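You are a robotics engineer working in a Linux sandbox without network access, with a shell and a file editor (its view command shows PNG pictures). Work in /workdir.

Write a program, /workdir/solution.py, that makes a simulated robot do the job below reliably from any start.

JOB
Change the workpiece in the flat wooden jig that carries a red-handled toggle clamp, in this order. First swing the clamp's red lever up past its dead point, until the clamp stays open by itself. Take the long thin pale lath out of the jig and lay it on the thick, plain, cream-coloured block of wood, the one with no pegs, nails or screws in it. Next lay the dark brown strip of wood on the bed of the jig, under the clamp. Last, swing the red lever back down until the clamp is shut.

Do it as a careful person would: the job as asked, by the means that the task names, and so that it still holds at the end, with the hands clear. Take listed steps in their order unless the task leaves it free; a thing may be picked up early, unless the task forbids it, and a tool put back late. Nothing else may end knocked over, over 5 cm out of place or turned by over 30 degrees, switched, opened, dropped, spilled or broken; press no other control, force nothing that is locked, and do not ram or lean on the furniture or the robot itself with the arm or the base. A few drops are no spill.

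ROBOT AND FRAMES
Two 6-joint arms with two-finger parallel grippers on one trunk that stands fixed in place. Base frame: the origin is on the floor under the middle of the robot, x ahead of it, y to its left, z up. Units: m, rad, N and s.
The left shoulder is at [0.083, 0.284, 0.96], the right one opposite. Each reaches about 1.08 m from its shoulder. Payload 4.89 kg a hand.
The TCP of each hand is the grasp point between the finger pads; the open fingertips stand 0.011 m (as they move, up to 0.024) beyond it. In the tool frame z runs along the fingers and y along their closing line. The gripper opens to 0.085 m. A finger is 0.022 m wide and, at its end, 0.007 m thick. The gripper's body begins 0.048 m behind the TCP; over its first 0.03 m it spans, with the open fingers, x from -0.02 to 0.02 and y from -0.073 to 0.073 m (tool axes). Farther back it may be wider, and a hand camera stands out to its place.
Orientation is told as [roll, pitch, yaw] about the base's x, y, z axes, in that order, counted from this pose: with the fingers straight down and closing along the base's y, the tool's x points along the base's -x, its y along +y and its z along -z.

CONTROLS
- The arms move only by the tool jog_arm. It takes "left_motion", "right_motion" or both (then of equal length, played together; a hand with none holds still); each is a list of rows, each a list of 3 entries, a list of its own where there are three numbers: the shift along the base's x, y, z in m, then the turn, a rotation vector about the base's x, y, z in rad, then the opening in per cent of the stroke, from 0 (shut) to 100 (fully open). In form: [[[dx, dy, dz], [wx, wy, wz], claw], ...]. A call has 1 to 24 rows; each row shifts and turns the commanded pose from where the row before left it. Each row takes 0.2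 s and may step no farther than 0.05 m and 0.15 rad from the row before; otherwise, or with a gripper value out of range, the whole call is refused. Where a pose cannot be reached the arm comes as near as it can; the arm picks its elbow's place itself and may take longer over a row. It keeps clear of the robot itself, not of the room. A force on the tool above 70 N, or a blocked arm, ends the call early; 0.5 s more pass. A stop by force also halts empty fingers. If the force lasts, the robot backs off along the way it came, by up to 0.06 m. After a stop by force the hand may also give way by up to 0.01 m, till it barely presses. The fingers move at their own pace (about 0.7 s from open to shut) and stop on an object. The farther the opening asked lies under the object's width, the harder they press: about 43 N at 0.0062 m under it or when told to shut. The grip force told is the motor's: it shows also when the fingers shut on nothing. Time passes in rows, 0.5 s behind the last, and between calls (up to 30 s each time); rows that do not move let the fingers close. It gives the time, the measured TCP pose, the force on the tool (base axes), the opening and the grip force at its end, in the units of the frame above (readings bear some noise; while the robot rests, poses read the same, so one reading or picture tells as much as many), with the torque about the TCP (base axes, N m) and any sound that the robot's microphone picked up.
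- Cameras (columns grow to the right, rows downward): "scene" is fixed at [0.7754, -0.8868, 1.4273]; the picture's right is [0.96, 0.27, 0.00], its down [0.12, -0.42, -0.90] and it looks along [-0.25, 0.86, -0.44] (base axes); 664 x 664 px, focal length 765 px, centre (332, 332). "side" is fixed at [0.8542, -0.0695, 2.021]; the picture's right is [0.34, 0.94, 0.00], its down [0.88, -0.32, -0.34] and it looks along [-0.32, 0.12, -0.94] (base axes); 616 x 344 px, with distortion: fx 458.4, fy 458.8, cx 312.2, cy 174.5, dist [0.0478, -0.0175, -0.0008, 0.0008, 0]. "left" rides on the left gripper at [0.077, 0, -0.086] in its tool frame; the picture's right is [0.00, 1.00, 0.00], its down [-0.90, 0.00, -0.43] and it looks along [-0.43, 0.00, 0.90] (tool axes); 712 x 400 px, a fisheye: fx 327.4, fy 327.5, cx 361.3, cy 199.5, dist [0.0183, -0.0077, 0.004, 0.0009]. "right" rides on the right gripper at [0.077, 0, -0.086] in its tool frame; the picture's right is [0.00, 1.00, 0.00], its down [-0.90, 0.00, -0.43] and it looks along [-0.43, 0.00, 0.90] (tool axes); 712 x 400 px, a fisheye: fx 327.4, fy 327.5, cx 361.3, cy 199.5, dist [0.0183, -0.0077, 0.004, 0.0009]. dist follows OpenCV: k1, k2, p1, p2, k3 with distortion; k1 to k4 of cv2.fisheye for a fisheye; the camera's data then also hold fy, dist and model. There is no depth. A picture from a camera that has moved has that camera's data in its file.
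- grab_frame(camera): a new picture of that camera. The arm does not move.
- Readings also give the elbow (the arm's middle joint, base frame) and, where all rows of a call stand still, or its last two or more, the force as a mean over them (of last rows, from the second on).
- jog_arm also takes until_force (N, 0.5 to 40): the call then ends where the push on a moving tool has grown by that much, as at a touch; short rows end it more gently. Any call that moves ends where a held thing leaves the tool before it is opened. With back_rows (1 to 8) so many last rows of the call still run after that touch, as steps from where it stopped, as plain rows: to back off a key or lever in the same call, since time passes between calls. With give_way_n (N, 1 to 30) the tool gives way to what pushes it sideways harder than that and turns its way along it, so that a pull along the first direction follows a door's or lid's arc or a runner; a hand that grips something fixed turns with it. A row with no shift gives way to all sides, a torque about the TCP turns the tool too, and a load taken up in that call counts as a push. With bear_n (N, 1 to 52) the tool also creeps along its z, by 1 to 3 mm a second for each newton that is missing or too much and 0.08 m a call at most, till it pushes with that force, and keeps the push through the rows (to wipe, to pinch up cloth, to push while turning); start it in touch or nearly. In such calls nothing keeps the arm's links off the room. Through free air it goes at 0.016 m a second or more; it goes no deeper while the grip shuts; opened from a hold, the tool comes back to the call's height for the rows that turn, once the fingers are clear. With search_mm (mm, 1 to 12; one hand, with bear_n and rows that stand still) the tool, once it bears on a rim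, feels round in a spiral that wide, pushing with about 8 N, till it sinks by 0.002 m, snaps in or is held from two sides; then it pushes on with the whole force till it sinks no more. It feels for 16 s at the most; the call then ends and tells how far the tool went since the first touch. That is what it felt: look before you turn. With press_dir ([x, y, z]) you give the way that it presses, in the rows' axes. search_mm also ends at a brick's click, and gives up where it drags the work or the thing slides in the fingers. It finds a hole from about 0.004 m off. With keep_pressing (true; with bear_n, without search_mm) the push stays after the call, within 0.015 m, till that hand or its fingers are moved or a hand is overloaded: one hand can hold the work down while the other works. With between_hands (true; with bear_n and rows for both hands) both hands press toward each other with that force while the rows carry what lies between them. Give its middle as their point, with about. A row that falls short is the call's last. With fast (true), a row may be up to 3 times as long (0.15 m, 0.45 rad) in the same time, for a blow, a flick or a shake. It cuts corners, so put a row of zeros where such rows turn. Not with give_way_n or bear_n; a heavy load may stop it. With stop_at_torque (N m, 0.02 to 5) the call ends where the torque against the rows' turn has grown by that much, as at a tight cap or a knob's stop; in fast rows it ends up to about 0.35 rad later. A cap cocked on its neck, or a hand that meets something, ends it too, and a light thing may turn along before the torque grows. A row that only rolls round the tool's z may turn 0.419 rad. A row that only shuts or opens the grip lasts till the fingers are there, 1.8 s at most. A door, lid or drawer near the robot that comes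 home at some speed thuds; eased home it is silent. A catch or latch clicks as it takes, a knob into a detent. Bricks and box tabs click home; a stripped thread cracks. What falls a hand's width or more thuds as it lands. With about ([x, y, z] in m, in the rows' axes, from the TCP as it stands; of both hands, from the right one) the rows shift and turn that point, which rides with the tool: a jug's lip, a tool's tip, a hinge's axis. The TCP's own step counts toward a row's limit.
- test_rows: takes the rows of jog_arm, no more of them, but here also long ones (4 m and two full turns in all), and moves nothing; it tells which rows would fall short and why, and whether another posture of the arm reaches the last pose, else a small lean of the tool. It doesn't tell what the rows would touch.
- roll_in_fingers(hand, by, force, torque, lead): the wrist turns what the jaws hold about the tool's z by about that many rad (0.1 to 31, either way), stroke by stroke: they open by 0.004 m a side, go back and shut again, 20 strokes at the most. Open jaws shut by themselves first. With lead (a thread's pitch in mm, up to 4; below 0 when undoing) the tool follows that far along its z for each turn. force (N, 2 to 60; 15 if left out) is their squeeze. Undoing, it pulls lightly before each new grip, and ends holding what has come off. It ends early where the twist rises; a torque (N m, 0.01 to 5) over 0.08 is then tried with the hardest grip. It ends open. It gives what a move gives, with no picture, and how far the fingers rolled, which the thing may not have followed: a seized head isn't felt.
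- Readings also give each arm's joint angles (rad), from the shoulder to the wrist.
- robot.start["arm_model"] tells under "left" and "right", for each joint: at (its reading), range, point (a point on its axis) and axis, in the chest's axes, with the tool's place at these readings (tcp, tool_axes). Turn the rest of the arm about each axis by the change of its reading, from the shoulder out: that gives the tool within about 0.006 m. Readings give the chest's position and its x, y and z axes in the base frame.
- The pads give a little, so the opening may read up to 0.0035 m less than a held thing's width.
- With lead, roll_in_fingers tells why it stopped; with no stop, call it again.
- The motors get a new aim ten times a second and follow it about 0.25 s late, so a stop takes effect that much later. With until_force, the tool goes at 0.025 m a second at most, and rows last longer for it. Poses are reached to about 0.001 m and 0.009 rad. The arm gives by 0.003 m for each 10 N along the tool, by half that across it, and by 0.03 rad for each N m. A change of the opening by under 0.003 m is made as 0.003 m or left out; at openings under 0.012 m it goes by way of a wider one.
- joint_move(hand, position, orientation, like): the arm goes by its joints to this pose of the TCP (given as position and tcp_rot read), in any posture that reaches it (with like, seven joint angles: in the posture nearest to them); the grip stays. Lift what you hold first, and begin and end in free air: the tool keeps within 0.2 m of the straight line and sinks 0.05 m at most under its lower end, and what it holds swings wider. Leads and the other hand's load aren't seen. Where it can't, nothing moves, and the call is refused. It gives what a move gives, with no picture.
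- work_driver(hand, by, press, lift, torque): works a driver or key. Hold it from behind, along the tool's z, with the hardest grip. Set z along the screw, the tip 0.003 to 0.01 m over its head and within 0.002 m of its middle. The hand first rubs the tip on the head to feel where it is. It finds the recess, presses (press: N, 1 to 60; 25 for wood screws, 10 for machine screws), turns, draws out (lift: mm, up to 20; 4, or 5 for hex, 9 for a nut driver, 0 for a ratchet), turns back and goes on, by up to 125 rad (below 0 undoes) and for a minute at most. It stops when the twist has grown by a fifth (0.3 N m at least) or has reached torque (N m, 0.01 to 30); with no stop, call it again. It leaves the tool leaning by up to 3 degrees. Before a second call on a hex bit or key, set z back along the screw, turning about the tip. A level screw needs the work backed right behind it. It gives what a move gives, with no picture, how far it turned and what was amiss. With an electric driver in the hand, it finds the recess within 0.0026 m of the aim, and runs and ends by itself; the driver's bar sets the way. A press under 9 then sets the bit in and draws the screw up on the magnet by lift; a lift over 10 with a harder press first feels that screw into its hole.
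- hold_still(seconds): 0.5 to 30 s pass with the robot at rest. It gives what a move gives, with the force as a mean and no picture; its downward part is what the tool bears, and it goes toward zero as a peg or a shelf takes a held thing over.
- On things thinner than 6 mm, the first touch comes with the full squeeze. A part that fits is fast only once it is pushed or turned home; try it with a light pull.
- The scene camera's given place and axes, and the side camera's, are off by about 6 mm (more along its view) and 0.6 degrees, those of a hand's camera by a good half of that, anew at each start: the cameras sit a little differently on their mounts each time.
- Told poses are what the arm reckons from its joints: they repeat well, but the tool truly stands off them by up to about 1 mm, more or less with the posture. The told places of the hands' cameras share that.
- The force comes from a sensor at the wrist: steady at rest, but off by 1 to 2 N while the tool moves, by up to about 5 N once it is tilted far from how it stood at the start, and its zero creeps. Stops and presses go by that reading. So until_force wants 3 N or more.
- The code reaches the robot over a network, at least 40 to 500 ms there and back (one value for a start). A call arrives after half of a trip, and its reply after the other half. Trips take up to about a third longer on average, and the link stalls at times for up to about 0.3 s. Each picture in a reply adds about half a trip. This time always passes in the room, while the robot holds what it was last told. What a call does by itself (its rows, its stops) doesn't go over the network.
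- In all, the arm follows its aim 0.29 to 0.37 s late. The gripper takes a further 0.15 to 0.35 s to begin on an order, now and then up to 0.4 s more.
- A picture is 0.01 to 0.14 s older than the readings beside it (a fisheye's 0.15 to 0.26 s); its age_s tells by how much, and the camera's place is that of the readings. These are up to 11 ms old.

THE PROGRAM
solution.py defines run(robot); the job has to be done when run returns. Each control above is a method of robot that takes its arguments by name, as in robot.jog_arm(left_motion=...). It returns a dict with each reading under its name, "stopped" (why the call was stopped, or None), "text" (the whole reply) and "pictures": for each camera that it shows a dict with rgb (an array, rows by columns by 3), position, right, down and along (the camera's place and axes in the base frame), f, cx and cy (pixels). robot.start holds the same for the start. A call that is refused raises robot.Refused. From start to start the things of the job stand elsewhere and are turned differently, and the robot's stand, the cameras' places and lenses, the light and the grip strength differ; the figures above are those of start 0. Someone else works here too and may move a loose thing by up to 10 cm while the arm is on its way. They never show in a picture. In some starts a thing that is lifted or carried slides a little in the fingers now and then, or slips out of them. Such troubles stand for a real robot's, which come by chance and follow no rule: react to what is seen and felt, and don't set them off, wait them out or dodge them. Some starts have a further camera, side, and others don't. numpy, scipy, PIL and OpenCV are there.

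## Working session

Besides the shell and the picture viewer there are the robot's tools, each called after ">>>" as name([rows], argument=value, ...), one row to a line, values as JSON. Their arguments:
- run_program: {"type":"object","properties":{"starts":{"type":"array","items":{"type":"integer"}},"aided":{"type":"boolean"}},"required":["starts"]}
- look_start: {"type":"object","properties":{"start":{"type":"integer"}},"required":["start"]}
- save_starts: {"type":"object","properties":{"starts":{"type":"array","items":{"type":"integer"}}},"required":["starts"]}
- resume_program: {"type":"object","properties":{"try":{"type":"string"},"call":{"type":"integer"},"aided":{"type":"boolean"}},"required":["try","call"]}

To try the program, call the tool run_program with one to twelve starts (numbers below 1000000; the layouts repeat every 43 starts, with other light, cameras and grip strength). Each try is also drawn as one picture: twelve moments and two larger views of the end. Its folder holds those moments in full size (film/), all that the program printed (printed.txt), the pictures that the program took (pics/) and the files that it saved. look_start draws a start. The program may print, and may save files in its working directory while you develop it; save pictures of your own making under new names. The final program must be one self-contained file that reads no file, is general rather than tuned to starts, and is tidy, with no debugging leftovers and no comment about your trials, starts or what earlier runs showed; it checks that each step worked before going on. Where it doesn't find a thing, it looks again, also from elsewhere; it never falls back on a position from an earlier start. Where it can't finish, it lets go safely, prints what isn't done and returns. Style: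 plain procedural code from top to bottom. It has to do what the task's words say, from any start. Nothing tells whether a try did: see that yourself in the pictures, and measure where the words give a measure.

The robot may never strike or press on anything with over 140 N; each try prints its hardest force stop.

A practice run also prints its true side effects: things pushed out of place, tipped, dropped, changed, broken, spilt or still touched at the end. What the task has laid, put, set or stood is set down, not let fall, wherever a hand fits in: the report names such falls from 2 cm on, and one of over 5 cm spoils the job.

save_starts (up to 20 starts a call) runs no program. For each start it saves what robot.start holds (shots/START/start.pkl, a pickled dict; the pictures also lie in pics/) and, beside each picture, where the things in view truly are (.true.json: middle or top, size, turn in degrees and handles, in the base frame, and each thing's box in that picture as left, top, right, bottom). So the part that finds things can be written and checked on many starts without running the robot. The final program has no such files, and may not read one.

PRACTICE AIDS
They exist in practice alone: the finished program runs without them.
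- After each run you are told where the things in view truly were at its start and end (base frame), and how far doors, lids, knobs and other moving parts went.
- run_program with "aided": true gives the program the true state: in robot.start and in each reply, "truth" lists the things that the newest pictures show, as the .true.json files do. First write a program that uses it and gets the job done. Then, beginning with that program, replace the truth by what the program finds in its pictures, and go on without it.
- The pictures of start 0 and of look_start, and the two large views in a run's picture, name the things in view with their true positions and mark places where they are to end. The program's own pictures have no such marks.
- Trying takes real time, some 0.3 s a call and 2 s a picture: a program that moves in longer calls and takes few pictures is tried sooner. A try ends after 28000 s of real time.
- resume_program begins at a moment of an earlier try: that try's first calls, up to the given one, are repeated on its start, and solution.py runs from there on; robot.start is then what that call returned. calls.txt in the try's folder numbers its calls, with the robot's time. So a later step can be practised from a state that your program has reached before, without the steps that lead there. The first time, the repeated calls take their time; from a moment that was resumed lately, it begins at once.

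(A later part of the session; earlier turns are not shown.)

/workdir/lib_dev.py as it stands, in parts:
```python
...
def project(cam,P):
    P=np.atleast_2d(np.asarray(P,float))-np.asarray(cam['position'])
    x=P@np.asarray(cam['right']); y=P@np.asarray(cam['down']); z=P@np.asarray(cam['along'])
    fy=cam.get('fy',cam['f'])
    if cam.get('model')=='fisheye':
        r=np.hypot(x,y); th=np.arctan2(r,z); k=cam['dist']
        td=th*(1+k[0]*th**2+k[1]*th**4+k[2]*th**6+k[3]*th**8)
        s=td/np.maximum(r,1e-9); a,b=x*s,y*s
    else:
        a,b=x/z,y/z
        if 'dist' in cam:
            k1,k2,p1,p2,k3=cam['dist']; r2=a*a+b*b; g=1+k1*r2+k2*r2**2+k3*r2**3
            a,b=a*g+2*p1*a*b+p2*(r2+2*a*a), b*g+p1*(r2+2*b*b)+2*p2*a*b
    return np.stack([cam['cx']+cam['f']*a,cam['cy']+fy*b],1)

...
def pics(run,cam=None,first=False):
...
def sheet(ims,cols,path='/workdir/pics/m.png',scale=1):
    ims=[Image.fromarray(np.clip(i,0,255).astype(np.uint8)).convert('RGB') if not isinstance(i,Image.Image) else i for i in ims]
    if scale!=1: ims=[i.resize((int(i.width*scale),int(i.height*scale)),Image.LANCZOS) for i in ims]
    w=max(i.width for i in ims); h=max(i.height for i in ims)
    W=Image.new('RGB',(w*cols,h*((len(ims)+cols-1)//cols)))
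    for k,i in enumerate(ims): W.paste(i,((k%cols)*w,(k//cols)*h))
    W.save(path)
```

>>> run_program(starts=[79,77,127,1002,2035,3027,4061,5009,6042,7033,8023,9015], aided=false)

```text
start 79: the program ran to its end; ended at 280 s after 120 calls; force stops 0; side effects: none; picture: runs/029_start79/film.png
truly, at the start (base frame, m): toggle clamp lever middle [0.664, 0.1, 0.97], turned to -0.0 degrees (shut 0.0, open 80.0); pine lath middle [0.69, 0.04, 0.908], turned -90.0 degrees; maple rail middle [0.546, -0.244, 0.897], turned -84.0 degrees; walnut offcut middle [0.558, 0.093, 0.891], turned -102.0 degrees; dowelling jig bed top [0.693, 0.02, 0.898], turned -90.0 degrees; right joint dowel middle [0.636, 0.42, 0.943], slid to 0.0 (shut 0.0, open 0.019); toggle clamp pad middle [0.698, 0.1, 0.931], slid to -0.0 (shut 0.0, open 0.005); toggle clamp arm middle [0.737, 0.1, 0.956], turned to -0.0 degrees (shut 0.0, open 49.0)
truly, at the end (base frame, m): toggle clamp lever middle [0.664, 0.1, 0.97], turned to -0.0 degrees (shut 0.0, open 80.0); pine lath middle [0.546, -0.244, 0.925], turned -84.0 degrees; maple rail middle [0.546, -0.244, 0.897], turned -84.0 degrees; walnut offcut middle [0.694, 0.028, 0.909], turned -89.0 degrees; dowelling jig bed top [0.693, 0.02, 0.898], turned -90.0 degrees; right joint dowel middle [0.636, 0.42, 0.943], slid to 0.0 (shut 0.0, open 0.019); left joint dowel middle [0.641, 0.52, 0.943], slid to 0.0 (shut 0.0, open 0.019); pegged oak joint middle [0.638, 0.47, 0.907], turned -93.0 degrees
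truly, parts that move: toggle clamp lever turns from 0 (shut) to 80 (open) degrees: -0 at the start, -0 to 80 on the way, -0 at the end; right joint dowel slides from 0 (shut) to 19 (open) mm: 0 at the start, 0 to 0 on the way, 0 at the end; toggle clamp pad slides from 0 (shut) to 5 (open) mm: -0 at the start, -0 to -0 on the way, -0 at the end; toggle clamp arm turns from 0 (shut) to 49 (open) degrees: -0 at the start, -0 to 49.5 on the way, -0 at the end; left joint dowel slides from 0 (shut) to 19 (open) mm: 0 at the start, 0 to 0 on the way, 0 at the end; joinery bench middle drawer slides from 0 (shut) to 315 (open) mm: 0 at the start, 0 to 0 on the way, 0 at the end; right cleat screw slides from 0 (shut) to 20 (open) mm: -0 at the start, -0 to -0 on the way, -0 at the end; branding iron switch turns from 0 (shut) to 50 (open) degrees: -0 at the start, -0 to -0 on the way, -0 at the end
Done: the lath lies on the block and the strip is clamped.

start 77: the program ran to its end; ended at 325 s after 129 calls; force stops 0; side effects: none; picture: runs/029_start77/film.png
truly, at the start (base frame, m): toggle clamp lever middle [0.764, 0.15, 0.97], turned to -0.0 degrees (shut 0.0, open 80.0); pine lath middle [0.79, 0.09, 0.908], turned -90.0 degrees; maple rail middle [0.657, -0.092, 0.897], turned 89.0 degrees; walnut offcut middle [0.606, 0.329, 0.891], turned -96.0 degrees; dowelling jig bed top [0.793, 0.07, 0.898], turned -90.0 degrees
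truly, at the end (base frame, m): toggle clamp lever middle [0.764, 0.15, 0.97], turned to -0.0 degrees (shut 0.0, open 80.0); pine lath middle [0.655, -0.093, 0.925], turned -91.0 degrees; maple rail middle [0.657, -0.092, 0.897], turned 89.0 degrees; walnut offcut middle [0.793, 0.079, 0.909], turned -90.0 degrees; dowelling jig bed top [0.793, 0.07, 0.898], turned -90.0 degrees
truly, parts that move: toggle clamp lever turns from 0 (shut) to 80 (open) degrees: -0 at the start, -0 to 80 on the way, -0 at the end; right joint dowel slides from 0 (shut) to 19 (open) mm: 0 at the start, 0 to 0 on the way, 0 at the end; toggle clamp pad slides from 0 (shut) to 5 (open) mm: -0 at the start, -0 to -0 on the way, -0 at the end; toggle clamp arm turns from 0 (shut) to 49 (open) degrees: -0 at the start, -0 to 49.5 on the way, -0 at the end; left joint dowel slides from 0 (shut) to 19 (open) mm: 0 at the start, 0 to 0 on the way, 0 at the end; joinery bench middle drawer slides from 0 (shut) to 315 (open) mm: 0 at the start, 0 to 0 on the way, 0 at the end; branding iron switch turns from 0 (shut) to 50 (open) degrees: -0 at the start, -0 to -0 on the way, -0 at the end; sixth orange spring clamp arm turns from 0 (shut) to 30 (open) degrees: -0 at the start, -0 to -0 on the way, -0 at the end
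Done: the lath lies on the block and the strip is clamped.

start 127: the program ran to its end; ended at 257 s after 105 calls; force stops 0; side effects: none; picture: runs/029_start127/film.png
truly, at the start (base frame, m): toggle clamp lever middle [0.664, 0.2, 0.97], turned to -0.0 degrees (shut 0.0, open 80.0); pine lath middle [0.69, 0.14, 0.908], turned -90.0 degrees; maple rail middle [0.521, -0.2, 0.897], turned 90.0 degrees; walnut offcut middle [0.563, 0.197, 0.891], turned 99.0 degrees; dowelling jig bed top [0.693, 0.12, 0.898], turned -90.0 degrees; right joint dowel middle [0.636, 0.52, 0.943], slid to 0.0 (shut 0.0, open 0.019); toggle clamp pad middle [0.698, 0.2, 0.931], slid to -0.0 (shut 0.0, open 0.005); toggle clamp arm middle [0.737, 0.2, 0.956], turned to -0.0 degrees (shut 0.0, open 49.0)
truly, at the end (base frame, m): toggle clamp lever middle [0.664, 0.2, 0.97], turned to -0.0 degrees (shut 0.0, open 80.0); pine lath middle [0.521, -0.201, 0.925], turned -90.0 degrees; maple rail middle [0.521, -0.2, 0.897], turned 90.0 degrees; walnut offcut middle [0.696, 0.128, 0.909], turned 90.0 degrees; dowelling jig bed top [0.693, 0.12, 0.898], turned -90.0 degrees; right joint dowel middle [0.636, 0.52, 0.943], slid to 0.0 (shut 0.0, open 0.019); left joint dowel middle [0.641, 0.62, 0.943], slid to 0.0 (shut 0.0, open 0.019); pegged oak joint middle [0.638, 0.57, 0.907], turned -93.0 degrees; branding iron middle [0.726, -0.525, 0.925], turned 0.0 degrees
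truly, parts that move: toggle clamp lever turns from 0 (shut) to 80 (open) degrees: -0 at the start, -0 to 80 on the way, -0 at the end; right joint dowel slides from 0 (shut) to 19 (open) mm: 0 at the start, 0 to 0 on the way, 0 at the end; toggle clamp pad slides from 0 (shut) to 5 (open) mm: -0 at the start, -0 to -0 on the way, -0 at the end; toggle clamp arm turns from 0 (shut) to 49 (open) degrees: -0 at the start, -0 to 49.5 on the way, -0 at the end; left joint dowel slides from 0 (shut) to 19 (open) mm: 0 at the start, 0 to 0 on the way, 0 at the end; joinery bench middle drawer slides from 0 (shut) to 315 (open) mm: 0 at the start, 0 to 0 on the way, 0 at the end; branding iron switch turns from 0 (shut) to 50 (open) degrees: -0 at the start, -0 to -0 on the way, -0 at the end; middle cleat screw slides from 0 (shut) to 20 (open) mm: 20 at the start, 20 to 20 on the way, 20 at the end
Done: the lath lies on the block and the strip is clamped.

start 1002: the program ran to its end; ended at 232 s after 105 calls; force stops 0; side effects: none; picture: runs/029_start1002/film.png
truly, at the start (base frame, m): toggle clamp lever middle [0.664, 0.2, 0.97], turned to -0.0 degrees (shut 0.0, open 80.0); pine lath middle [0.69, 0.14, 0.908], turned -90.0 degrees; maple rail middle [0.539, -0.029, 0.897], turned -97.0 degrees; walnut offcut middle [0.558, 0.298, 0.891], turned -112.0 degrees; dowelling jig bed top [0.693, 0.12, 0.898], turned -90.0 degrees; right joint dowel middle [0.636, 0.52, 0.943], slid to 0.0 (shut 0.0, open 0.019)
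truly, at the end (base frame, m): toggle clamp lever middle [0.664, 0.2, 0.97], turned to -0.0 degrees (shut 0.0, open 80.0); pine lath middle [0.538, -0.029, 0.925], turned -97.0 degrees; maple rail middle [0.539, -0.029, 0.897], turned -97.0 degrees; walnut offcut middle [0.693, 0.129, 0.909], turned -90.0 degrees; dowelling jig bed top [0.693, 0.12, 0.898], turned -90.0 degrees; right joint dowel middle [0.636, 0.52, 0.943], slid to 0.0 (shut 0.0, open 0.019); left joint dowel middle [0.641, 0.62, 0.943], slid to 0.0 (shut 0.0, open 0.019); pegged oak joint middle [0.638, 0.57, 0.907], turned -93.0 degrees; branding iron middle [0.726, -0.525, 0.925], turned 0.0 degrees
truly, parts that move: toggle clamp lever turns from 0 (shut) to 80 (open) degrees: -0 at the start, -0 to 80 on the way, -0 at the end; right joint dowel slides from 0 (shut) to 19 (open) mm: 0 at the start, 0 to 0 on the way, 0 at the end; toggle clamp pad slides from 0 (shut) to 5 (open) mm: -0 at the start, -0 to -0 on the way, -0 at the end; toggle clamp arm turns from 0 (shut) to 49 (open) degrees: -0 at the start, -0 to 49.5 on the way, -0 at the end; left joint dowel slides from 0 (shut) to 19 (open) mm: 0 at the start, 0 to 0 on the way, 0 at the end; joinery bench middle drawer slides from 0 (shut) to 315 (open) mm: 0 at the start, 0 to 0 on the way, 0 at the end; branding iron switch turns from 0 (shut) to 50 (open) degrees: -0 at the start, -0 to -0 on the way, -0 at the end; joinery bench right drawer slides from 0 (shut) to 315 (open) mm: 0 at the start, 0 to 0 on the way, 0 at the end
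Done: the lath lies on the block and the strip is clamped.

start 2035: the program ran to its end; ended at 254 s after 107 calls; force stops 0; side effects: none; picture: runs/029_start2035/film.png
truly, at the start (base frame, m): toggle clamp lever middle [0.664, 0.15, 0.97], turned to -0.0 degrees (shut 0.0, open 80.0); pine lath middle [0.69, 0.09, 0.908], turned -90.0 degrees; maple rail middle [0.523, -0.27, 0.897], turned -89.0 degrees; walnut offcut middle [0.609, 0.313, 0.891], turned 178.0 degrees; dowelling jig bed top [0.693, 0.07, 0.898], turned -90.0 degrees; right joint dowel middle [0.636, 0.47, 0.943], slid to 0.0 (shut 0.0, open 0.019); left joint dowel middle [0.641, 0.57, 0.943], slid to 0.0 (shut 0.0, open 0.019)
truly, at the end (base frame, m): toggle clamp lever middle [0.664, 0.15, 0.97], turned to -0.0 degrees (shut 0.0, open 80.0); pine lath middle [0.522, -0.27, 0.925], turned -89.0 degrees; maple rail middle [0.523, -0.27, 0.897], turned -89.0 degrees; walnut offcut middle [0.694, 0.079, 0.909], turned -90.0 degrees; dowelling jig bed top [0.693, 0.07, 0.898], turned -90.0 degrees; right joint dowel middle [0.636, 0.47, 0.943], slid to 0.0 (shut 0.0, open 0.019); left joint dowel middle [0.641, 0.57, 0.943], slid to 0.0 (shut 0.0, open 0.019); pegged oak joint middle [0.638, 0.52, 0.907], turned -93.0 degrees
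truly, parts that move: toggle clamp lever turns from 0 (shut) to 80 (open) degrees: -0 at the start, -0 to 80 on the way, -0 at the end; right joint dowel slides from 0 (shut) to 19 (open) mm: 0 at the start, 0 to 0 on the way, 0 at the end; left joint dowel slides from 0 (shut) to 19 (open) mm: 0 at the start, 0 to 0 on the way, 0 at the end; toggle clamp pad slides from 0 (shut) to 5 (open) mm: -0 at the start, -0 to -0 on the way, -0 at the end; toggle clamp arm turns from 0 (shut) to 49 (open) degrees: -0 at the start, -0 to 49.5 on the way, -0 at the end; joinery bench middle drawer slides from 0 (shut) to 315 (open) mm: 0 at the start, 0 to 0 on the way, 0 at the end; sixth orange spring clamp arm turns from 0 (shut) to 30 (open) degrees: -0 at the start, -0 to -0 on the way, -0 at the end; right cleat screw slides from 0 (shut) to 20 (open) mm: -0 at the start, -0 to -0 on the way, -0 at the end
Done: the lath lies on the block and the strip is clamped.

start 3027: the program ran to its end; ended at 307 s after 129 calls; force stops 0; side effects: none; picture: runs/029_start3027/film.png
truly, at the start (base frame, m): toggle clamp lever middle [0.664, 0.1, 0.97], turned to -0.0 degrees (shut 0.0, open 80.0); pine lath middle [0.69, 0.04, 0.908], turned -90.0 degrees; maple rail middle [0.523, -0.32, 0.897], turned -89.0 degrees; walnut offcut middle [0.535, 0.147, 0.891], turned -99.0 degrees; dowelling jig bed top [0.693, 0.02, 0.898], turned -90.0 degrees; right joint dowel middle [0.636, 0.42, 0.943], slid to 0.0 (shut 0.0, open 0.019); toggle clamp pad middle [0.698, 0.1, 0.931], slid to -0.0 (shut 0.0, open 0.005); toggle clamp arm middle [0.737, 0.1, 0.956], turned to -0.0 degrees (shut 0.0, open 49.0)
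truly, at the end (base frame, m): toggle clamp lever middle [0.664, 0.1, 0.97], turned to -0.0 degrees (shut 0.0, open 80.0); pine lath middle [0.523, -0.32, 0.925], turned -89.0 degrees; maple rail middle [0.523, -0.32, 0.897], turned -89.0 degrees; walnut offcut middle [0.694, 0.028, 0.909], turned -90.0 degrees; dowelling jig bed top [0.693, 0.02, 0.898], turned -90.0 degrees; right joint dowel middle [0.636, 0.42, 0.943], slid to 0.0 (shut 0.0, open 0.019); left joint dowel middle [0.641, 0.52, 0.943], slid to 0.0 (shut 0.0, open 0.019); pegged oak joint middle [0.638, 0.47, 0.907], turned -93.0 degrees
truly, parts that move: toggle clamp lever turns from 0 (shut) to 80 (open) degrees: -0 at the start, -0 to 80 on the way, -0 at the end; right joint dowel slides from 0 (shut) to 19 (open) mm: 0 at the start, 0 to 0 on the way, 0 at the end; toggle clamp pad slides from 0 (shut) to 5 (open) mm: -0 at the start, -0 to -0 on the way, -0 at the end; toggle clamp arm turns from 0 (shut) to 49 (open) degrees: -0 at the start, -0 to 49.5 on the way, -0 at the end; left joint dowel slides from 0 (shut) to 19 (open) mm: 0 at the start, 0 to 0 on the way, 0 at the end; joinery bench middle drawer slides from 0 (shut) to 315 (open) mm: 0 at the start, 0 to 0 on the way, 0 at the end; right cleat screw slides from 0 (shut) to 20 (open) mm: -0 at the start, -0 to -0 on the way, -0 at the end; branding iron switch turns from 0 (shut) to 50 (open) degrees: -0 at the start, -0 to -0 on the way, -0 at the end
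Done: the lath lies on the block and the strip is clamped.

start 4061: the program ran to its end; ended at 236 s after 105 calls; force stops 0; side effects: none; picture: runs/029_start4061/film.png
truly, at the start (base frame, m): toggle clamp lever middle [0.714, 0.2, 0.97], turned to -0.0 degrees (shut 0.0, open 80.0); pine lath middle [0.74, 0.14, 0.908], turned -90.0 degrees; maple rail middle [0.573, -0.22, 0.897], turned -89.0 degrees; walnut offcut middle [0.599, 0.163, 0.891], turned 86.0 degrees; dowelling jig bed top [0.743, 0.12, 0.898], turned -90.0 degrees; toggle clamp pad middle [0.748, 0.2, 0.931], slid to -0.0 (shut 0.0, open 0.005); toggle clamp arm middle [0.787, 0.2, 0.956], turned to -0.0 degrees (shut 0.0, open 49.0); right joint dowel middle [0.686, 0.52, 0.943], slid to 0.0 (shut 0.0, open 0.019)
truly, at the end (base frame, m): toggle clamp lever middle [0.714, 0.2, 0.97], turned to -0.0 degrees (shut 0.0, open 80.0); pine lath middle [0.57, -0.219, 0.925], turned -88.0 degrees; maple rail middle [0.573, -0.22, 0.897], turned -89.0 degrees; walnut offcut middle [0.743, 0.128, 0.909], turned 90.0 degrees; dowelling jig bed top [0.743, 0.12, 0.898], turned -90.0 degrees; right joint dowel middle [0.686, 0.52, 0.943], slid to 0.0 (shut 0.0, open 0.019)
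truly, parts that move: toggle clamp lever turns from 0 (shut) to 80 (open) degrees: -0 at the start, -0 to 80 on the way, -0 at the end; toggle clamp pad slides from 0 (shut) to 5 (open) mm: -0 at the start, -0 to -0 on the way, -0 at the end; toggle clamp arm turns from 0 (shut) to 49 (open) degrees: -0 at the start, -0 to 49.5 on the way, -0 at the end; right joint dowel slides from 0 (shut) to 19 (open) mm: 0 at the start, 0 to 0 on the way, 0 at the end; left joint dowel slides from 0 (shut) to 19 (open) mm: 0 at the start, 0 to 0 on the way, 0 at the end; joinery bench middle drawer slides from 0 (shut) to 315 (open) mm: 0 at the start, 0 to 0 on the way, 0 at the end; branding iron switch turns from 0 (shut) to 50 (open) degrees: -0 at the start, -0 to -0 on the way, -0 at the end; middle cleat screw slides from 0 (shut) to 20 (open) mm: 20 at the start, 20 to 20 on the way, 20 at the end
Done: the lath lies on the block and the strip is clamped.

start 5009: the program ran to its end; ended at 230 s after 105 calls; force stops 0; side effects: none; picture: runs/029_start5009/film.png
truly, at the start (base frame, m): toggle clamp lever middle [0.664, 0.1, 0.97], turned to -0.0 degrees (shut 0.0, open 80.0); pine lath middle [0.69, 0.04, 0.908], turned -90.0 degrees; maple rail middle [0.523, -0.32, 0.897], turned -89.0 degrees; walnut offcut middle [0.566, 0.187, 0.891], turned -90.0 degrees; dowelling jig bed top [0.693, 0.02, 0.898], turned -90.0 degrees; right joint dowel middle [0.636, 0.42, 0.943], slid to 0.0 (shut 0.0, open 0.019); toggle clamp pad middle [0.698, 0.1, 0.931], slid to -0.0 (shut 0.0, open 0.005); toggle clamp arm middle [0.737, 0.1, 0.956], turned to -0.0 degrees (shut 0.0, open 49.0); pegged oak joint middle [0.638, 0.47, 0.907], turned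 -93.0 degrees; left joint dowel middle [0.641, 0.52, 0.943], slid to 0.0 (shut 0.0, open 0.019)
truly, at the end (base frame, m): toggle clamp lever middle [0.664, 0.1, 0.97], turned to -0.0 degrees (shut 0.0, open 80.0); pine lath middle [0.525, -0.323, 0.925], turned -88.0 degrees; maple rail middle [0.523, -0.32, 0.897], turned -89.0 degrees; walnut offcut middle [0.696, 0.028, 0.909], turned -90.0 degrees; dowelling jig bed top [0.693, 0.02, 0.898], turned -90.0 degrees; right joint dowel middle [0.636, 0.42, 0.943], slid to 0.0 (shut 0.0, open 0.019); left joint dowel middle [0.641, 0.52, 0.943], slid to 0.0 (shut 0.0, open 0.019); pegged oak joint middle [0.638, 0.47, 0.907], turned -93.0 degrees
truly, parts that move: toggle clamp lever turns from 0 (shut) to 80 (open) degrees: -0 at the start, -0 to 80 on the way, -0 at the end; right joint dowel slides from 0 (shut) to 19 (open) mm: 0 at the start, 0 to 0 on the way, 0 at the end; toggle clamp pad slides from 0 (shut) to 5 (open) mm: -0 at the start, -0 to -0 on the way, -0 at the end; toggle clamp arm turns from 0 (shut) to 49 (open) degrees: -0 at the start, -0 to 49.5 on the way, -0 at the end; left joint dowel slides from 0 (shut) to 19 (open) mm: 0 at the start, 0 to 0 on the way, 0 at the end; joinery bench middle drawer slides from 0 (shut) to 315 (open) mm: 0 at the start, 0 to 0 on the way, 0 at the end; right cleat screw slides from 0 (shut) to 20 (open) mm: -0 at the start, -0 to -0 on the way, -0 at the end; middle cleat screw slides from 0 (shut) to 20 (open) mm: 20 at the start, 20 to 20 on the way, 20 at the end
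Done: the lath lies on the block and the strip is clamped.

start 6042: the program ran to its end; ended at 322 s after 122 calls; force stops 0; side effects: none; picture: runs/029_start6042/film.png
truly, at the start (base frame, m): toggle clamp lever middle [0.714, 0.1, 0.97], turned to -0.0 degrees (shut 0.0, open 80.0); pine lath middle [0.74, 0.04, 0.908], turned -90.0 degrees; maple rail middle [0.573, -0.32, 0.897], turned -89.0 degrees; walnut offcut middle [0.749, 0.281, 0.891], turned 8.0 degrees; dowelling jig bed top [0.743, 0.02, 0.898], turned -90.0 degrees
truly, at the end (base frame, m): toggle clamp lever middle [0.714, 0.1, 0.97], turned to -0.0 degrees (shut 0.0, open 80.0); pine lath middle [0.573, -0.321, 0.925], turned -89.0 degrees; maple rail middle [0.573, -0.32, 0.897], turned -89.0 degrees; walnut offcut middle [0.744, 0.028, 0.909], turned 90.0 degrees; dowelling jig bed top [0.743, 0.02, 0.898], turned -90.0 degrees; right joint dowel middle [0.686, 0.42, 0.943], slid to 0.0 (shut 0.0, open 0.019); left joint dowel middle [0.691, 0.52, 0.943], slid to 0.0 (shut 0.0, open 0.019); pegged oak joint middle [0.688, 0.47, 0.907], turned -93.0 degrees
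truly, parts that move: toggle clamp lever turns from 0 (shut) to 80 (open) degrees: -0 at the start, -0 to 80 on the way, -0 at the end; right joint dowel slides from 0 (shut) to 19 (open) mm: 0 at the start, 0 to 0 on the way, 0 at the end; left joint dowel slides from 0 (shut) to 19 (open) mm: 0 at the start, 0 to 0 on the way, 0 at the end; toggle clamp pad slides from 0 (shut) to 5 (open) mm: -0 at the start, -0 to -0 on the way, -0 at the end; toggle clamp arm turns from 0 (shut) to 49 (open) degrees: -0 at the start, -0 to 49.5 on the way, -0 at the end; joinery bench middle drawer slides from 0 (shut) to 315 (open) mm: 0 at the start, 0 to 0 on the way, 0 at the end; right cleat screw slides from 0 (shut) to 20 (open) mm: -0 at the start, -0 to -0 on the way, -0 at the end; branding iron switch turns from 0 (shut) to 50 (open) degrees: -0 at the start, -0 to -0 on the way, -0 at the end
Done: the lath lies on the block and the strip is clamped.

start 7033: the program ran to its end; ended at 265 s after 107 calls; force stops 0; side effects: none; picture: runs/029_start7033/film.png
truly, at the start (base frame, m): toggle clamp lever middle [0.664, 0.15, 0.97], turned to -0.0 degrees (shut 0.0, open 80.0); pine lath middle [0.69, 0.09, 0.908], turned -90.0 degrees; maple rail middle [0.539, -0.216, 0.897], turned 88.0 degrees; walnut offcut middle [0.741, 0.342, 0.891], turned -14.0 degrees; dowelling jig bed top [0.693, 0.07, 0.898], turned -90.0 degrees; right joint dowel middle [0.636, 0.47, 0.943], slid to 0.0 (shut 0.0, open 0.019); toggle clamp pad middle [0.698, 0.15, 0.931], slid to -0.0 (shut 0.0, open 0.005); toggle clamp arm middle [0.737, 0.15, 0.956], turned to -0.0 degrees (shut 0.0, open 49.0); pegged oak joint middle [0.638, 0.52, 0.907],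 turned -93.0 degrees; left joint dowel middle [0.641, 0.57, 0.943], slid to 0.0 (shut 0.0, open 0.019)
truly, at the end (base frame, m): toggle clamp lever middle [0.664, 0.15, 0.97], turned to -0.0 degrees (shut 0.0, open 80.0); pine lath middle [0.537, -0.216, 0.925], turned -92.0 degrees; maple rail middle [0.539, -0.216, 0.897], turned 88.0 degrees; walnut offcut middle [0.693, 0.08, 0.909], turned 90.0 degrees; dowelling jig bed top [0.693, 0.07, 0.898], turned -90.0 degrees; right joint dowel middle [0.636, 0.47, 0.943], slid to 0.0 (shut 0.0, open 0.019); left joint dowel middle [0.641, 0.57, 0.943], slid to 0.0 (shut 0.0, open 0.019); pegged oak joint middle [0.638, 0.52, 0.907], turned -93.0 degrees; branding iron middle [0.726, -0.575, 0.925], turned 0.0 degrees
truly, parts that move: toggle clamp lever turns from 0 (shut) to 80 (open) degrees: -0 at the start, -0 to 80 on the way, -0 at the end; right joint dowel slides from 0 (shut) to 19 (open) mm: 0 at the start, 0 to 0 on the way, 0 at the end; toggle clamp pad slides from 0 (shut) to 5 (open) mm: -0 at the start, -0 to -0 on the way, -0 at the end; toggle clamp arm turns from 0 (shut) to 49 (open) degrees: -0 at the start, -0 to 49.5 on the way, -0 at the end; left joint dowel slides from 0 (shut) to 19 (open) mm: 0 at the start, 0 to 0 on the way, 0 at the end; joinery bench middle drawer slides from 0 (shut) to 315 (open) mm: 0 at the start, 0 to 0 on the way, 0 at the end; sixth orange spring clamp arm turns from 0 (shut) to 30 (open) degrees: -0 at the start, -0 to -0 on the way, -0 at the end; right cleat screw slides from 0 (shut) to 20 (open) mm: -0 at the start, -0 to -0 on the way, -0 at the end
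Done: the lath lies on the block and the strip is clamped.

start 8023: the program ran to its end; ended at 266 s after 106 calls; force stops 0; side effects: none; picture: runs/029_start8023/film.png
truly, at the start (base frame, m): toggle clamp lever middle [0.764, 0.05, 0.97], turned to -0.0 degrees (shut 0.0, open 80.0); pine lath middle [0.79, -0.01, 0.908], turned -90.0 degrees; maple rail middle [0.625, -0.327, 0.897], turned -89.0 degrees; walnut offcut middle [0.628, 0.307, 0.891], turned 98.0 degrees; dowelling jig bed top [0.793, -0.03, 0.898], turned -90.0 degrees
truly, at the end (base frame, m): toggle clamp lever middle [0.764, 0.05, 0.97], turned to -0.0 degrees (shut 0.0, open 80.0); pine lath middle [0.626, -0.325, 0.925], turned -89.0 degrees; maple rail middle [0.625, -0.327, 0.897], turned -89.0 degrees; walnut offcut middle [0.795, -0.022, 0.909], turned 90.0 degrees; dowelling jig bed top [0.793, -0.03, 0.898], turned -90.0 degrees
truly, parts that move: toggle clamp lever turns from 0 (shut) to 80 (open) degrees: -0 at the start, -0 to 80 on the way, -0 at the end; right joint dowel slides from 0 (shut) to 19 (open) mm: 0 at the start, 0 to 0 on the way, 0 at the end; left joint dowel slides from 0 (shut) to 19 (open) mm: 0 at the start, 0 to 0 on the way, 0 at the end; toggle clamp pad slides from 0 (shut) to 5 (open) mm: -0 at the start, -0 to -0 on the way, -0 at the end; toggle clamp arm turns from 0 (shut) to 49 (open) degrees: -0 at the start, -0 to 49.5 on the way, -0 at the end; joinery bench middle drawer slides from 0 (shut) to 315 (open) mm: 0 at the start, 0 to 0 on the way, 0 at the end; right cleat screw slides from 0 (shut) to 20 (open) mm: -0 at the start, -0 to -0 on the way, -0 at the end; sixth orange spring clamp arm turns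 from 0 (shut) to 30 (open) degrees: -0 at the start, -0 to -0 on the way, -0 at the end
Done: the lath lies on the block and the strip is clamped.

start 9015: the program ran to its end; ended at 269 s after 107 calls; force stops 0; side effects: none; picture: runs/029_start9015/film.png
truly, at the start (base frame, m): toggle clamp lever middle [0.714, 0.2, 0.97], turned to -0.0 degrees (shut 0.0, open 80.0); pine lath middle [0.74, 0.14, 0.908], turned -90.0 degrees; maple rail middle [0.573, -0.22, 0.897], turned -89.0 degrees; walnut offcut middle [0.694, 0.372, 0.891], turned 175.0 degrees; dowelling jig bed top [0.743, 0.12, 0.898], turned -90.0 degrees
truly, at the end (base frame, m): toggle clamp lever middle [0.714, 0.2, 0.97], turned to -0.0 degrees (shut 0.0, open 80.0); pine lath middle [0.574, -0.22, 0.925], turned -89.0 degrees; maple rail middle [0.573, -0.22, 0.897], turned -89.0 degrees; walnut offcut middle [0.744, 0.128, 0.909], turned -90.0 degrees; dowelling jig bed top [0.743, 0.12, 0.898], turned -90.0 degrees; right joint dowel middle [0.686, 0.52, 0.943], slid to 0.0 (shut 0.0, open 0.019); left joint dowel middle [0.691, 0.62, 0.943], slid to 0.0 (shut 0.0, open 0.019)
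truly, parts that move: toggle clamp lever turns from 0 (shut) to 80 (open) degrees: -0 at the start, -0 to 80 on the way, -0 at the end; toggle clamp pad slides from 0 (shut) to 5 (open) mm: -0 at the start, -0 to -0 on the way, -0 at the end; toggle clamp arm turns from 0 (shut) to 49 (open) degrees: -0 at the start, -0 to 49.5 on the way, -0 at the end; right joint dowel slides from 0 (shut) to 19 (open) mm: 0 at the start, 0 to 0 on the way, 0 at the end; left joint dowel slides from 0 (shut) to 19 (open) mm: 0 at the start, 0 to 0 on the way, 0 at the end; joinery bench middle drawer slides from 0 (shut) to 315 (open) mm: 0 at the start, 0 to 0 on the way, 0 at the end; branding iron switch turns from 0 (shut) to 50 (open) degrees: -0 at the start, -0 to -0 on the way, -0 at the end; sixth orange spring clamp arm turns from 0 (shut) to 30 (open) degrees: -0 at the start, -0 to -0 on the way, -0 at the end
Done: the lath lies on the block and the strip is clamped.
```

```bash
cd /workdir && ls runs/029_start79; cat > t25.py <<'E'
from lib_dev import *
import sys
for r in sys.argv[1:]:
    P=pics(r)
    print(r,' '.join('%d:%s%s'%(i,p['name'][:5],np.round(p['position'],2).tolist()) for i,p in enumerate(P) if i>=13).replace(', ',','))
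E
python3 t25.py 029_start79 029_start77 029_start3027 029_start6042
```

```text
calls.txt
film
film.png
pics
printed.txt
solution.py
029_start79 13:050_l[0.55,0.1,1.16] 14:053_l[0.57,-0.04,1.19] 15:057_r[0.44,-0.18,1.16] 16:060_r[0.51,-0.32,1.18] 17:065_r[0.69,-0.05,1.05] 18:071_r[0.62,-0.19,1.04] 19:080_r[0.44,-0.18,1.16] 20:082_r[0.51,-0.32,1.19] 21:086_l[0.45,0.16,1.15] 22:088_l[0.53,0.02,1.17] 23:093_l[0.54,0.02,1.03] 24:099_l[0.45,0.16,1.17] 25:101_l[0.53,0.02,1.19] 26:103_l[0.45,0.16,1.17] 27:106_l[0.53,0.02,1.19] 28:110_l[0.53,0.09,1.03] 29:125_l[0.55,0.1,1.17] 30:127_l[0.57,-0.04,1.19] 31:138_l[0.62,0.3,1.29] 32:140_l[0.55,0.1,1.17] 33:142_l[0.57,-0.04,1.19] 34:146_r[0.43,-0.18,1.18] 35:148_r[0.51,-0.32,1.2]
029_start77 13:052_l[0.64,0.15,1.16] 14:054_l[0.67,0.01,1.18] 15:058_r[0.54,-0.02,1.16] 16:061_r[0.62,-0.16,1.18] 17:066_r[0.79,0.01,1.05] 18:072_r[0.72,-0.03,1.04] 19:083_l[0.62,0.15,1.16] 20:085_l[0.67,0.01,1.18] 21:089_r[0.54,-0.02,1.16] 22:091_r[0.62,-0.16,1.18] 23:096_r[0.73,0.0,1.05] 24:109_r[0.54,-0.02,1.16] 25:111_r[0.62,-0.16,1.18] 26:115_l[0.49,0.4,1.15] 27:117_l[0.57,0.26,1.17] 28:122_l[0.6,0.25,1.03] 29:137_l[0.64,0.15,1.17] 30:140_l[0.67,0.01,1.19] 31:150_l[0.71,0.36,1.29] 32:152_l[0.64,0.15,1.16] 33:155_l[0.67,0.01,1.19] 34:158_r[0.54,-0.02,1.18] 35:160_r[0.62,-0.16,1.2]
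029_start3027 13:049_l[0.55,0.1,1.16] 14:052_l[0.57,-0.04,1.19] 15:056_r[0.41,-0.25,1.16] 16:058_r[0.49,-0.39,1.18] 17:064_r[0.69,-0.04,1.05] 18:075_l[0.52,0.11,1.16] 19:077_l[0.57,-0.03,1.18] 20:080_l[0.52,0.11,1.16] 21:082_l[0.57,-0.03,1.18] 22:086_r[0.41,-0.25,1.16] 23:088_r[0.49,-0.39,1.18] 24:093_r[0.63,-0.04,1.05] 25:099_r[0.62,-0.26,1.04] 26:107_r[0.41,-0.25,1.16] 27:110_r[0.49,-0.39,1.19] 28:113_l[0.42,0.22,1.15] 29:116_l[0.5,0.08,1.17] 30:120_l[0.52,0.07,1.03] 31:134_l[0.55,0.1,1.17] 32:137_l[0.57,-0.04,1.19] 33:147_l[0.62,0.3,1.29] 34:149_l[0.55,0.1,1.17] 35:152_l[0.57,-0.04,1.19] 36:155_r[0.41,-0.25,1.18] 37:157_r[0.49,-0.39,1.2]
029_start6042 13:051_l[0.59,0.1,1.16] 14:054_l[0.62,-0.04,1.19] 15:058_r[0.46,-0.25,1.16] 16:060_r[0.54,-0.39,1.18] 17:065_l[0.44,-0.18,1.2] 18:067_l[0.5,-0.22,1.21] 19:074_r[0.74,-0.05,1.05] 20:080_r[0.67,-0.27,1.04] 21:089_r[0.46,-0.25,1.16] 22:091_r[0.54,-0.39,1.19] 23:095_l[0.45,-0.18,1.22] 24:097_l[0.49,-0.22,1.23] 25:100_l[0.6,0.35,1.15] 26:102_l[0.62,0.21,1.17] 27:107_l[0.67,0.27,1.03] 28:124_l[0.6,0.1,1.17] 29:126_l[0.62,-0.04,1.19] 30:137_l[0.67,0.3,1.29] 31:139_l[0.59,0.1,1.17] 32:141_l[0.62,-0.04,1.19] 33:145_r[0.46,-0.25,1.18] 34:147_r[0.54,-0.39,1.2] 35:151_l[0.45,-0.18,1.22] 36:153_l[0.49,-0.22,1.23]
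```

```bash
cd /workdir && python3 - <<'E'
from lib_dev import *
rows=[('029_start79',(22,23,25)),('029_start3027',(14,17,19)),('029_start77',(16,18,20)),('029_start6042',(15,16,22))]
ims=[]
for r,sel in rows:
    P=pics(r)
    for i in sel:
        im=cv2.resize(P[i]['rgb'],(534,300),interpolation=cv2.INTER_AREA)
        cv2.putText(im,r[9:]+' '+P[i]['name'],(6,290),0,0.6,(0,255,0),2); ims.append(im)
sheet(ims,3)
E
cmp solution.py runs/029_start79/solution.py && echo "solution.py is the tested file"
```

```text
solution.py is the tested file
```

View /workdir/pics/m.png

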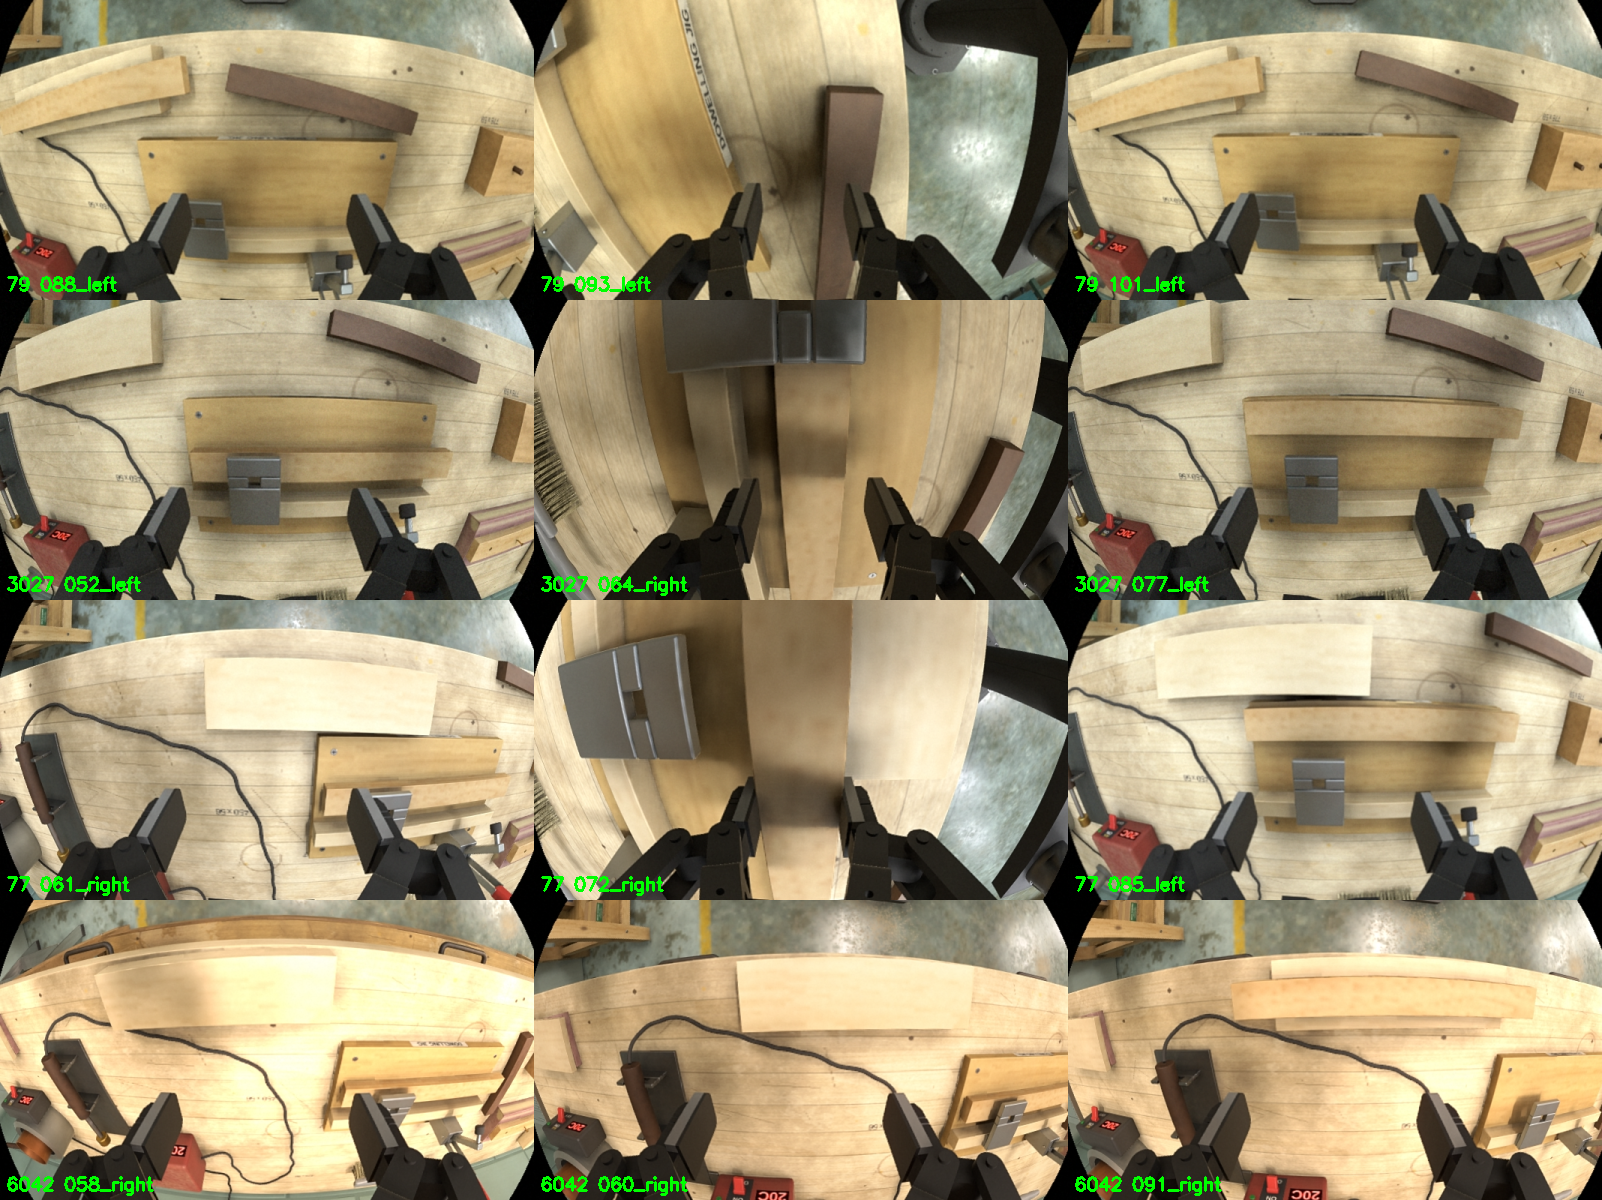

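```bash
cd /workdir && python3 t25.py 027_start32 027_start34 && python3 - <<'E'
from lib_dev import *
P=pics('027_start32')
sheet([cv2.resize(P[i]['rgb'],(534,300),interpolation=cv2.INTER_AREA) for i in (14,17,19)],3)
E
cmp solution.py final_v2.py && echo final; grep -n '#' solution.py | cut -c1-120 | head -40
```

```text
027_start32 13:049_l[0.6,0.15,1.16] 14:052_l[0.62,0.01,1.19] 15:056_r[0.46,-0.2,1.16] 16:058_r[0.54,-0.34,1.18] 17:064_r[0.74,0.01,1.05] 18:075_l[0.57,0.16,1.16] 19:077_l[0.62,0.02,1.19] 20:080_l[0.57,0.16,1.16] 21:082_l[0.62,0.02,1.19] 22:086_r[0.46,-0.2,1.16] 23:088_r[0.54,-0.34,1.18] 24:093_r[0.68,0.01,1.05] 25:099_r[0.67,-0.22,1.04] 26:107_r[0.46,-0.2,1.16] 27:110_r[0.54,-0.34,1.19] 28:114_l[0.59,0.41,1.15] 29:116_l[0.62,0.28,1.17] 30:120_l[0.66,0.34,1.03] 31:137_l[0.59,0.15,1.17] 32:139_l[0.62,0.01,1.19] 33:150_l[0.67,0.35,1.29] 34:152_l[0.59,0.15,1.17] 35:154_l[0.62,0.01,1.19] 36:158_r[0.46,-0.2,1.18] 37:160_r[0.54,-0.34,1.2]
027_start34 13:049_l[0.65,0.15,1.16] 14:052_l[0.67,0.01,1.19] 15:056_r[0.55,-0.02,1.16] 16:059_r[0.63,-0.16,1.18] 17:064_r[0.79,0.0,1.05] 18:070_r[0.72,-0.04,1.04] 19:080_l[0.63,0.15,1.17] 20:082_l[0.67,0.01,1.19] 21:086_r[0.55,-0.02,1.16] 22:088_r[0.63,-0.16,1.18] 23:093_r[0.74,-0.0,1.05] 24:106_r[0.55,-0.02,1.17] 25:108_r[0.63,-0.16,1.19] 26:112_l[0.5,0.4,1.15] 27:114_l[0.57,0.26,1.17] 28:119_l[0.6,0.25,1.03] 29:134_l[0.65,0.15,1.17] 30:136_l[0.67,0.01,1.19] 31:147_l[0.72,0.35,1.29] 32:149_l[0.65,0.15,1.17] 33:151_l[0.67,0.01,1.19] 34:155_r[0.55,-0.02,1.18] 35:157_r[0.63,-0.16,1.2]
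final
10:# Loose things: length, width and height, and the colour relative to the bench top
11:# as log ratios (brightness, red over green, green over blue) with their leeway.
21:# The jig's own frame: the origin is on the bench under the lever's pivot, and x runs
22:# from the shut handle toward the pivot. A part is (x0, x1, y0, y1, height of its top).
29:HANDLE_MIDDLE = np.array([-0.136, 0.0, 0.015])    # from the pivot, with the clamp shut
32:# Places in that frame for the middle of a carried piece.
33:BED = (-0.083, -0.072)    # under the clamp's pad, with the hand between the guide and the clamp
34:FRONT = -0.143            # x on the base, before the guide
35:CORRIDOR = -0.158         # x at which the hand passes the open clamp
36:LANE = -0.21              # x on the bench, with room for a finger beside the base
37:LANE_END = 0.125          # y at which a piece can turn round the base's corner
38:OVER_BLOCK = 0.05         # height at which its underside clears the block
40:# The hand, in the tool frame.
45:FINGERTIP = 0.0235    # beyond the TCP, with the fingers round a piece
48:# Hand poses (x, y, z, yaw, pitch) out of the way, and for a first look over the bench.
56:BENCH_AREA = (0.67, 0.05), (0.27, 0.6)    # middle and half size
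57:LOOKING_SPAN = {"left": (-0.25, 0.7), "right": (-0.7, 0.25)}    # y, clear of the other hand
58:# Successive looks for a thing: half the searched square, half the views' spacing, their distance.
61:UNSEEN = 0.25     # the score of an edge that no view shows
62:FAINT = 0.1       # the least likeness at which a thing counts as glimpsed
63:CLEAR = 0.27      # the least likeness at which it counts as seen
64:UNMOVED = 0.42    # the least score of its outline at which it counts as still in its place
72:# ---------------------------------------------------------------- geometry
96:# ---------------------------------------------------------------- hand cameras
246:# ---------------------------------------------------------------- finding things
247:# A thing's pose is that of the middle of its top face, with x along its length.
423:# ---------------------------------------------------------------- moving the hands
424:# A hand's pose is x, y, z, yaw, pitch of its TCP, and a roll if it has one. Its frame has z back along
425:# the fingers and the camera on the -x side, so a pitch below zero points the fingers away from the camera.
512:# ---------------------------------------------------------------- looking
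645:# ---------------------------------------------------------------- the lever
691:# ---------------------------------------------------------------- taking and carrying
692:# A grip tells the hand, the thing, how far from its middle it is held (along), how far the
693:# hand leans along it (lean), and by how much the fingers stop short of its floor (short).
825:# ---------------------------------------------------------------- the lath
860:# ---------------------------------------------------------------- the strip
929:# ---------------------------------------------------------------- the job
```

View /workdir/pics/m.png

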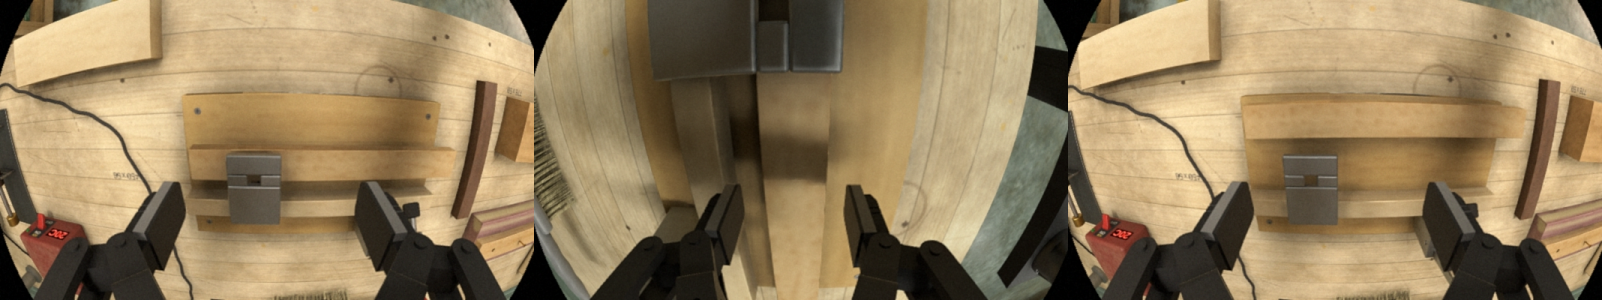

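```bash
cd /workdir && cmp solution.py final_v2.py && echo same && python3 -m py_compile solution.py && echo compiles && wc -l solution.py && grep -nE "truth|open\(|pickle|imwrite|\.save\(|np\.load|imread" solution.py; ls -d */ | head -50
```

```text
same
compiles
960 solution.py
__pycache__/
pics/
runs/
shots/
start0/
```

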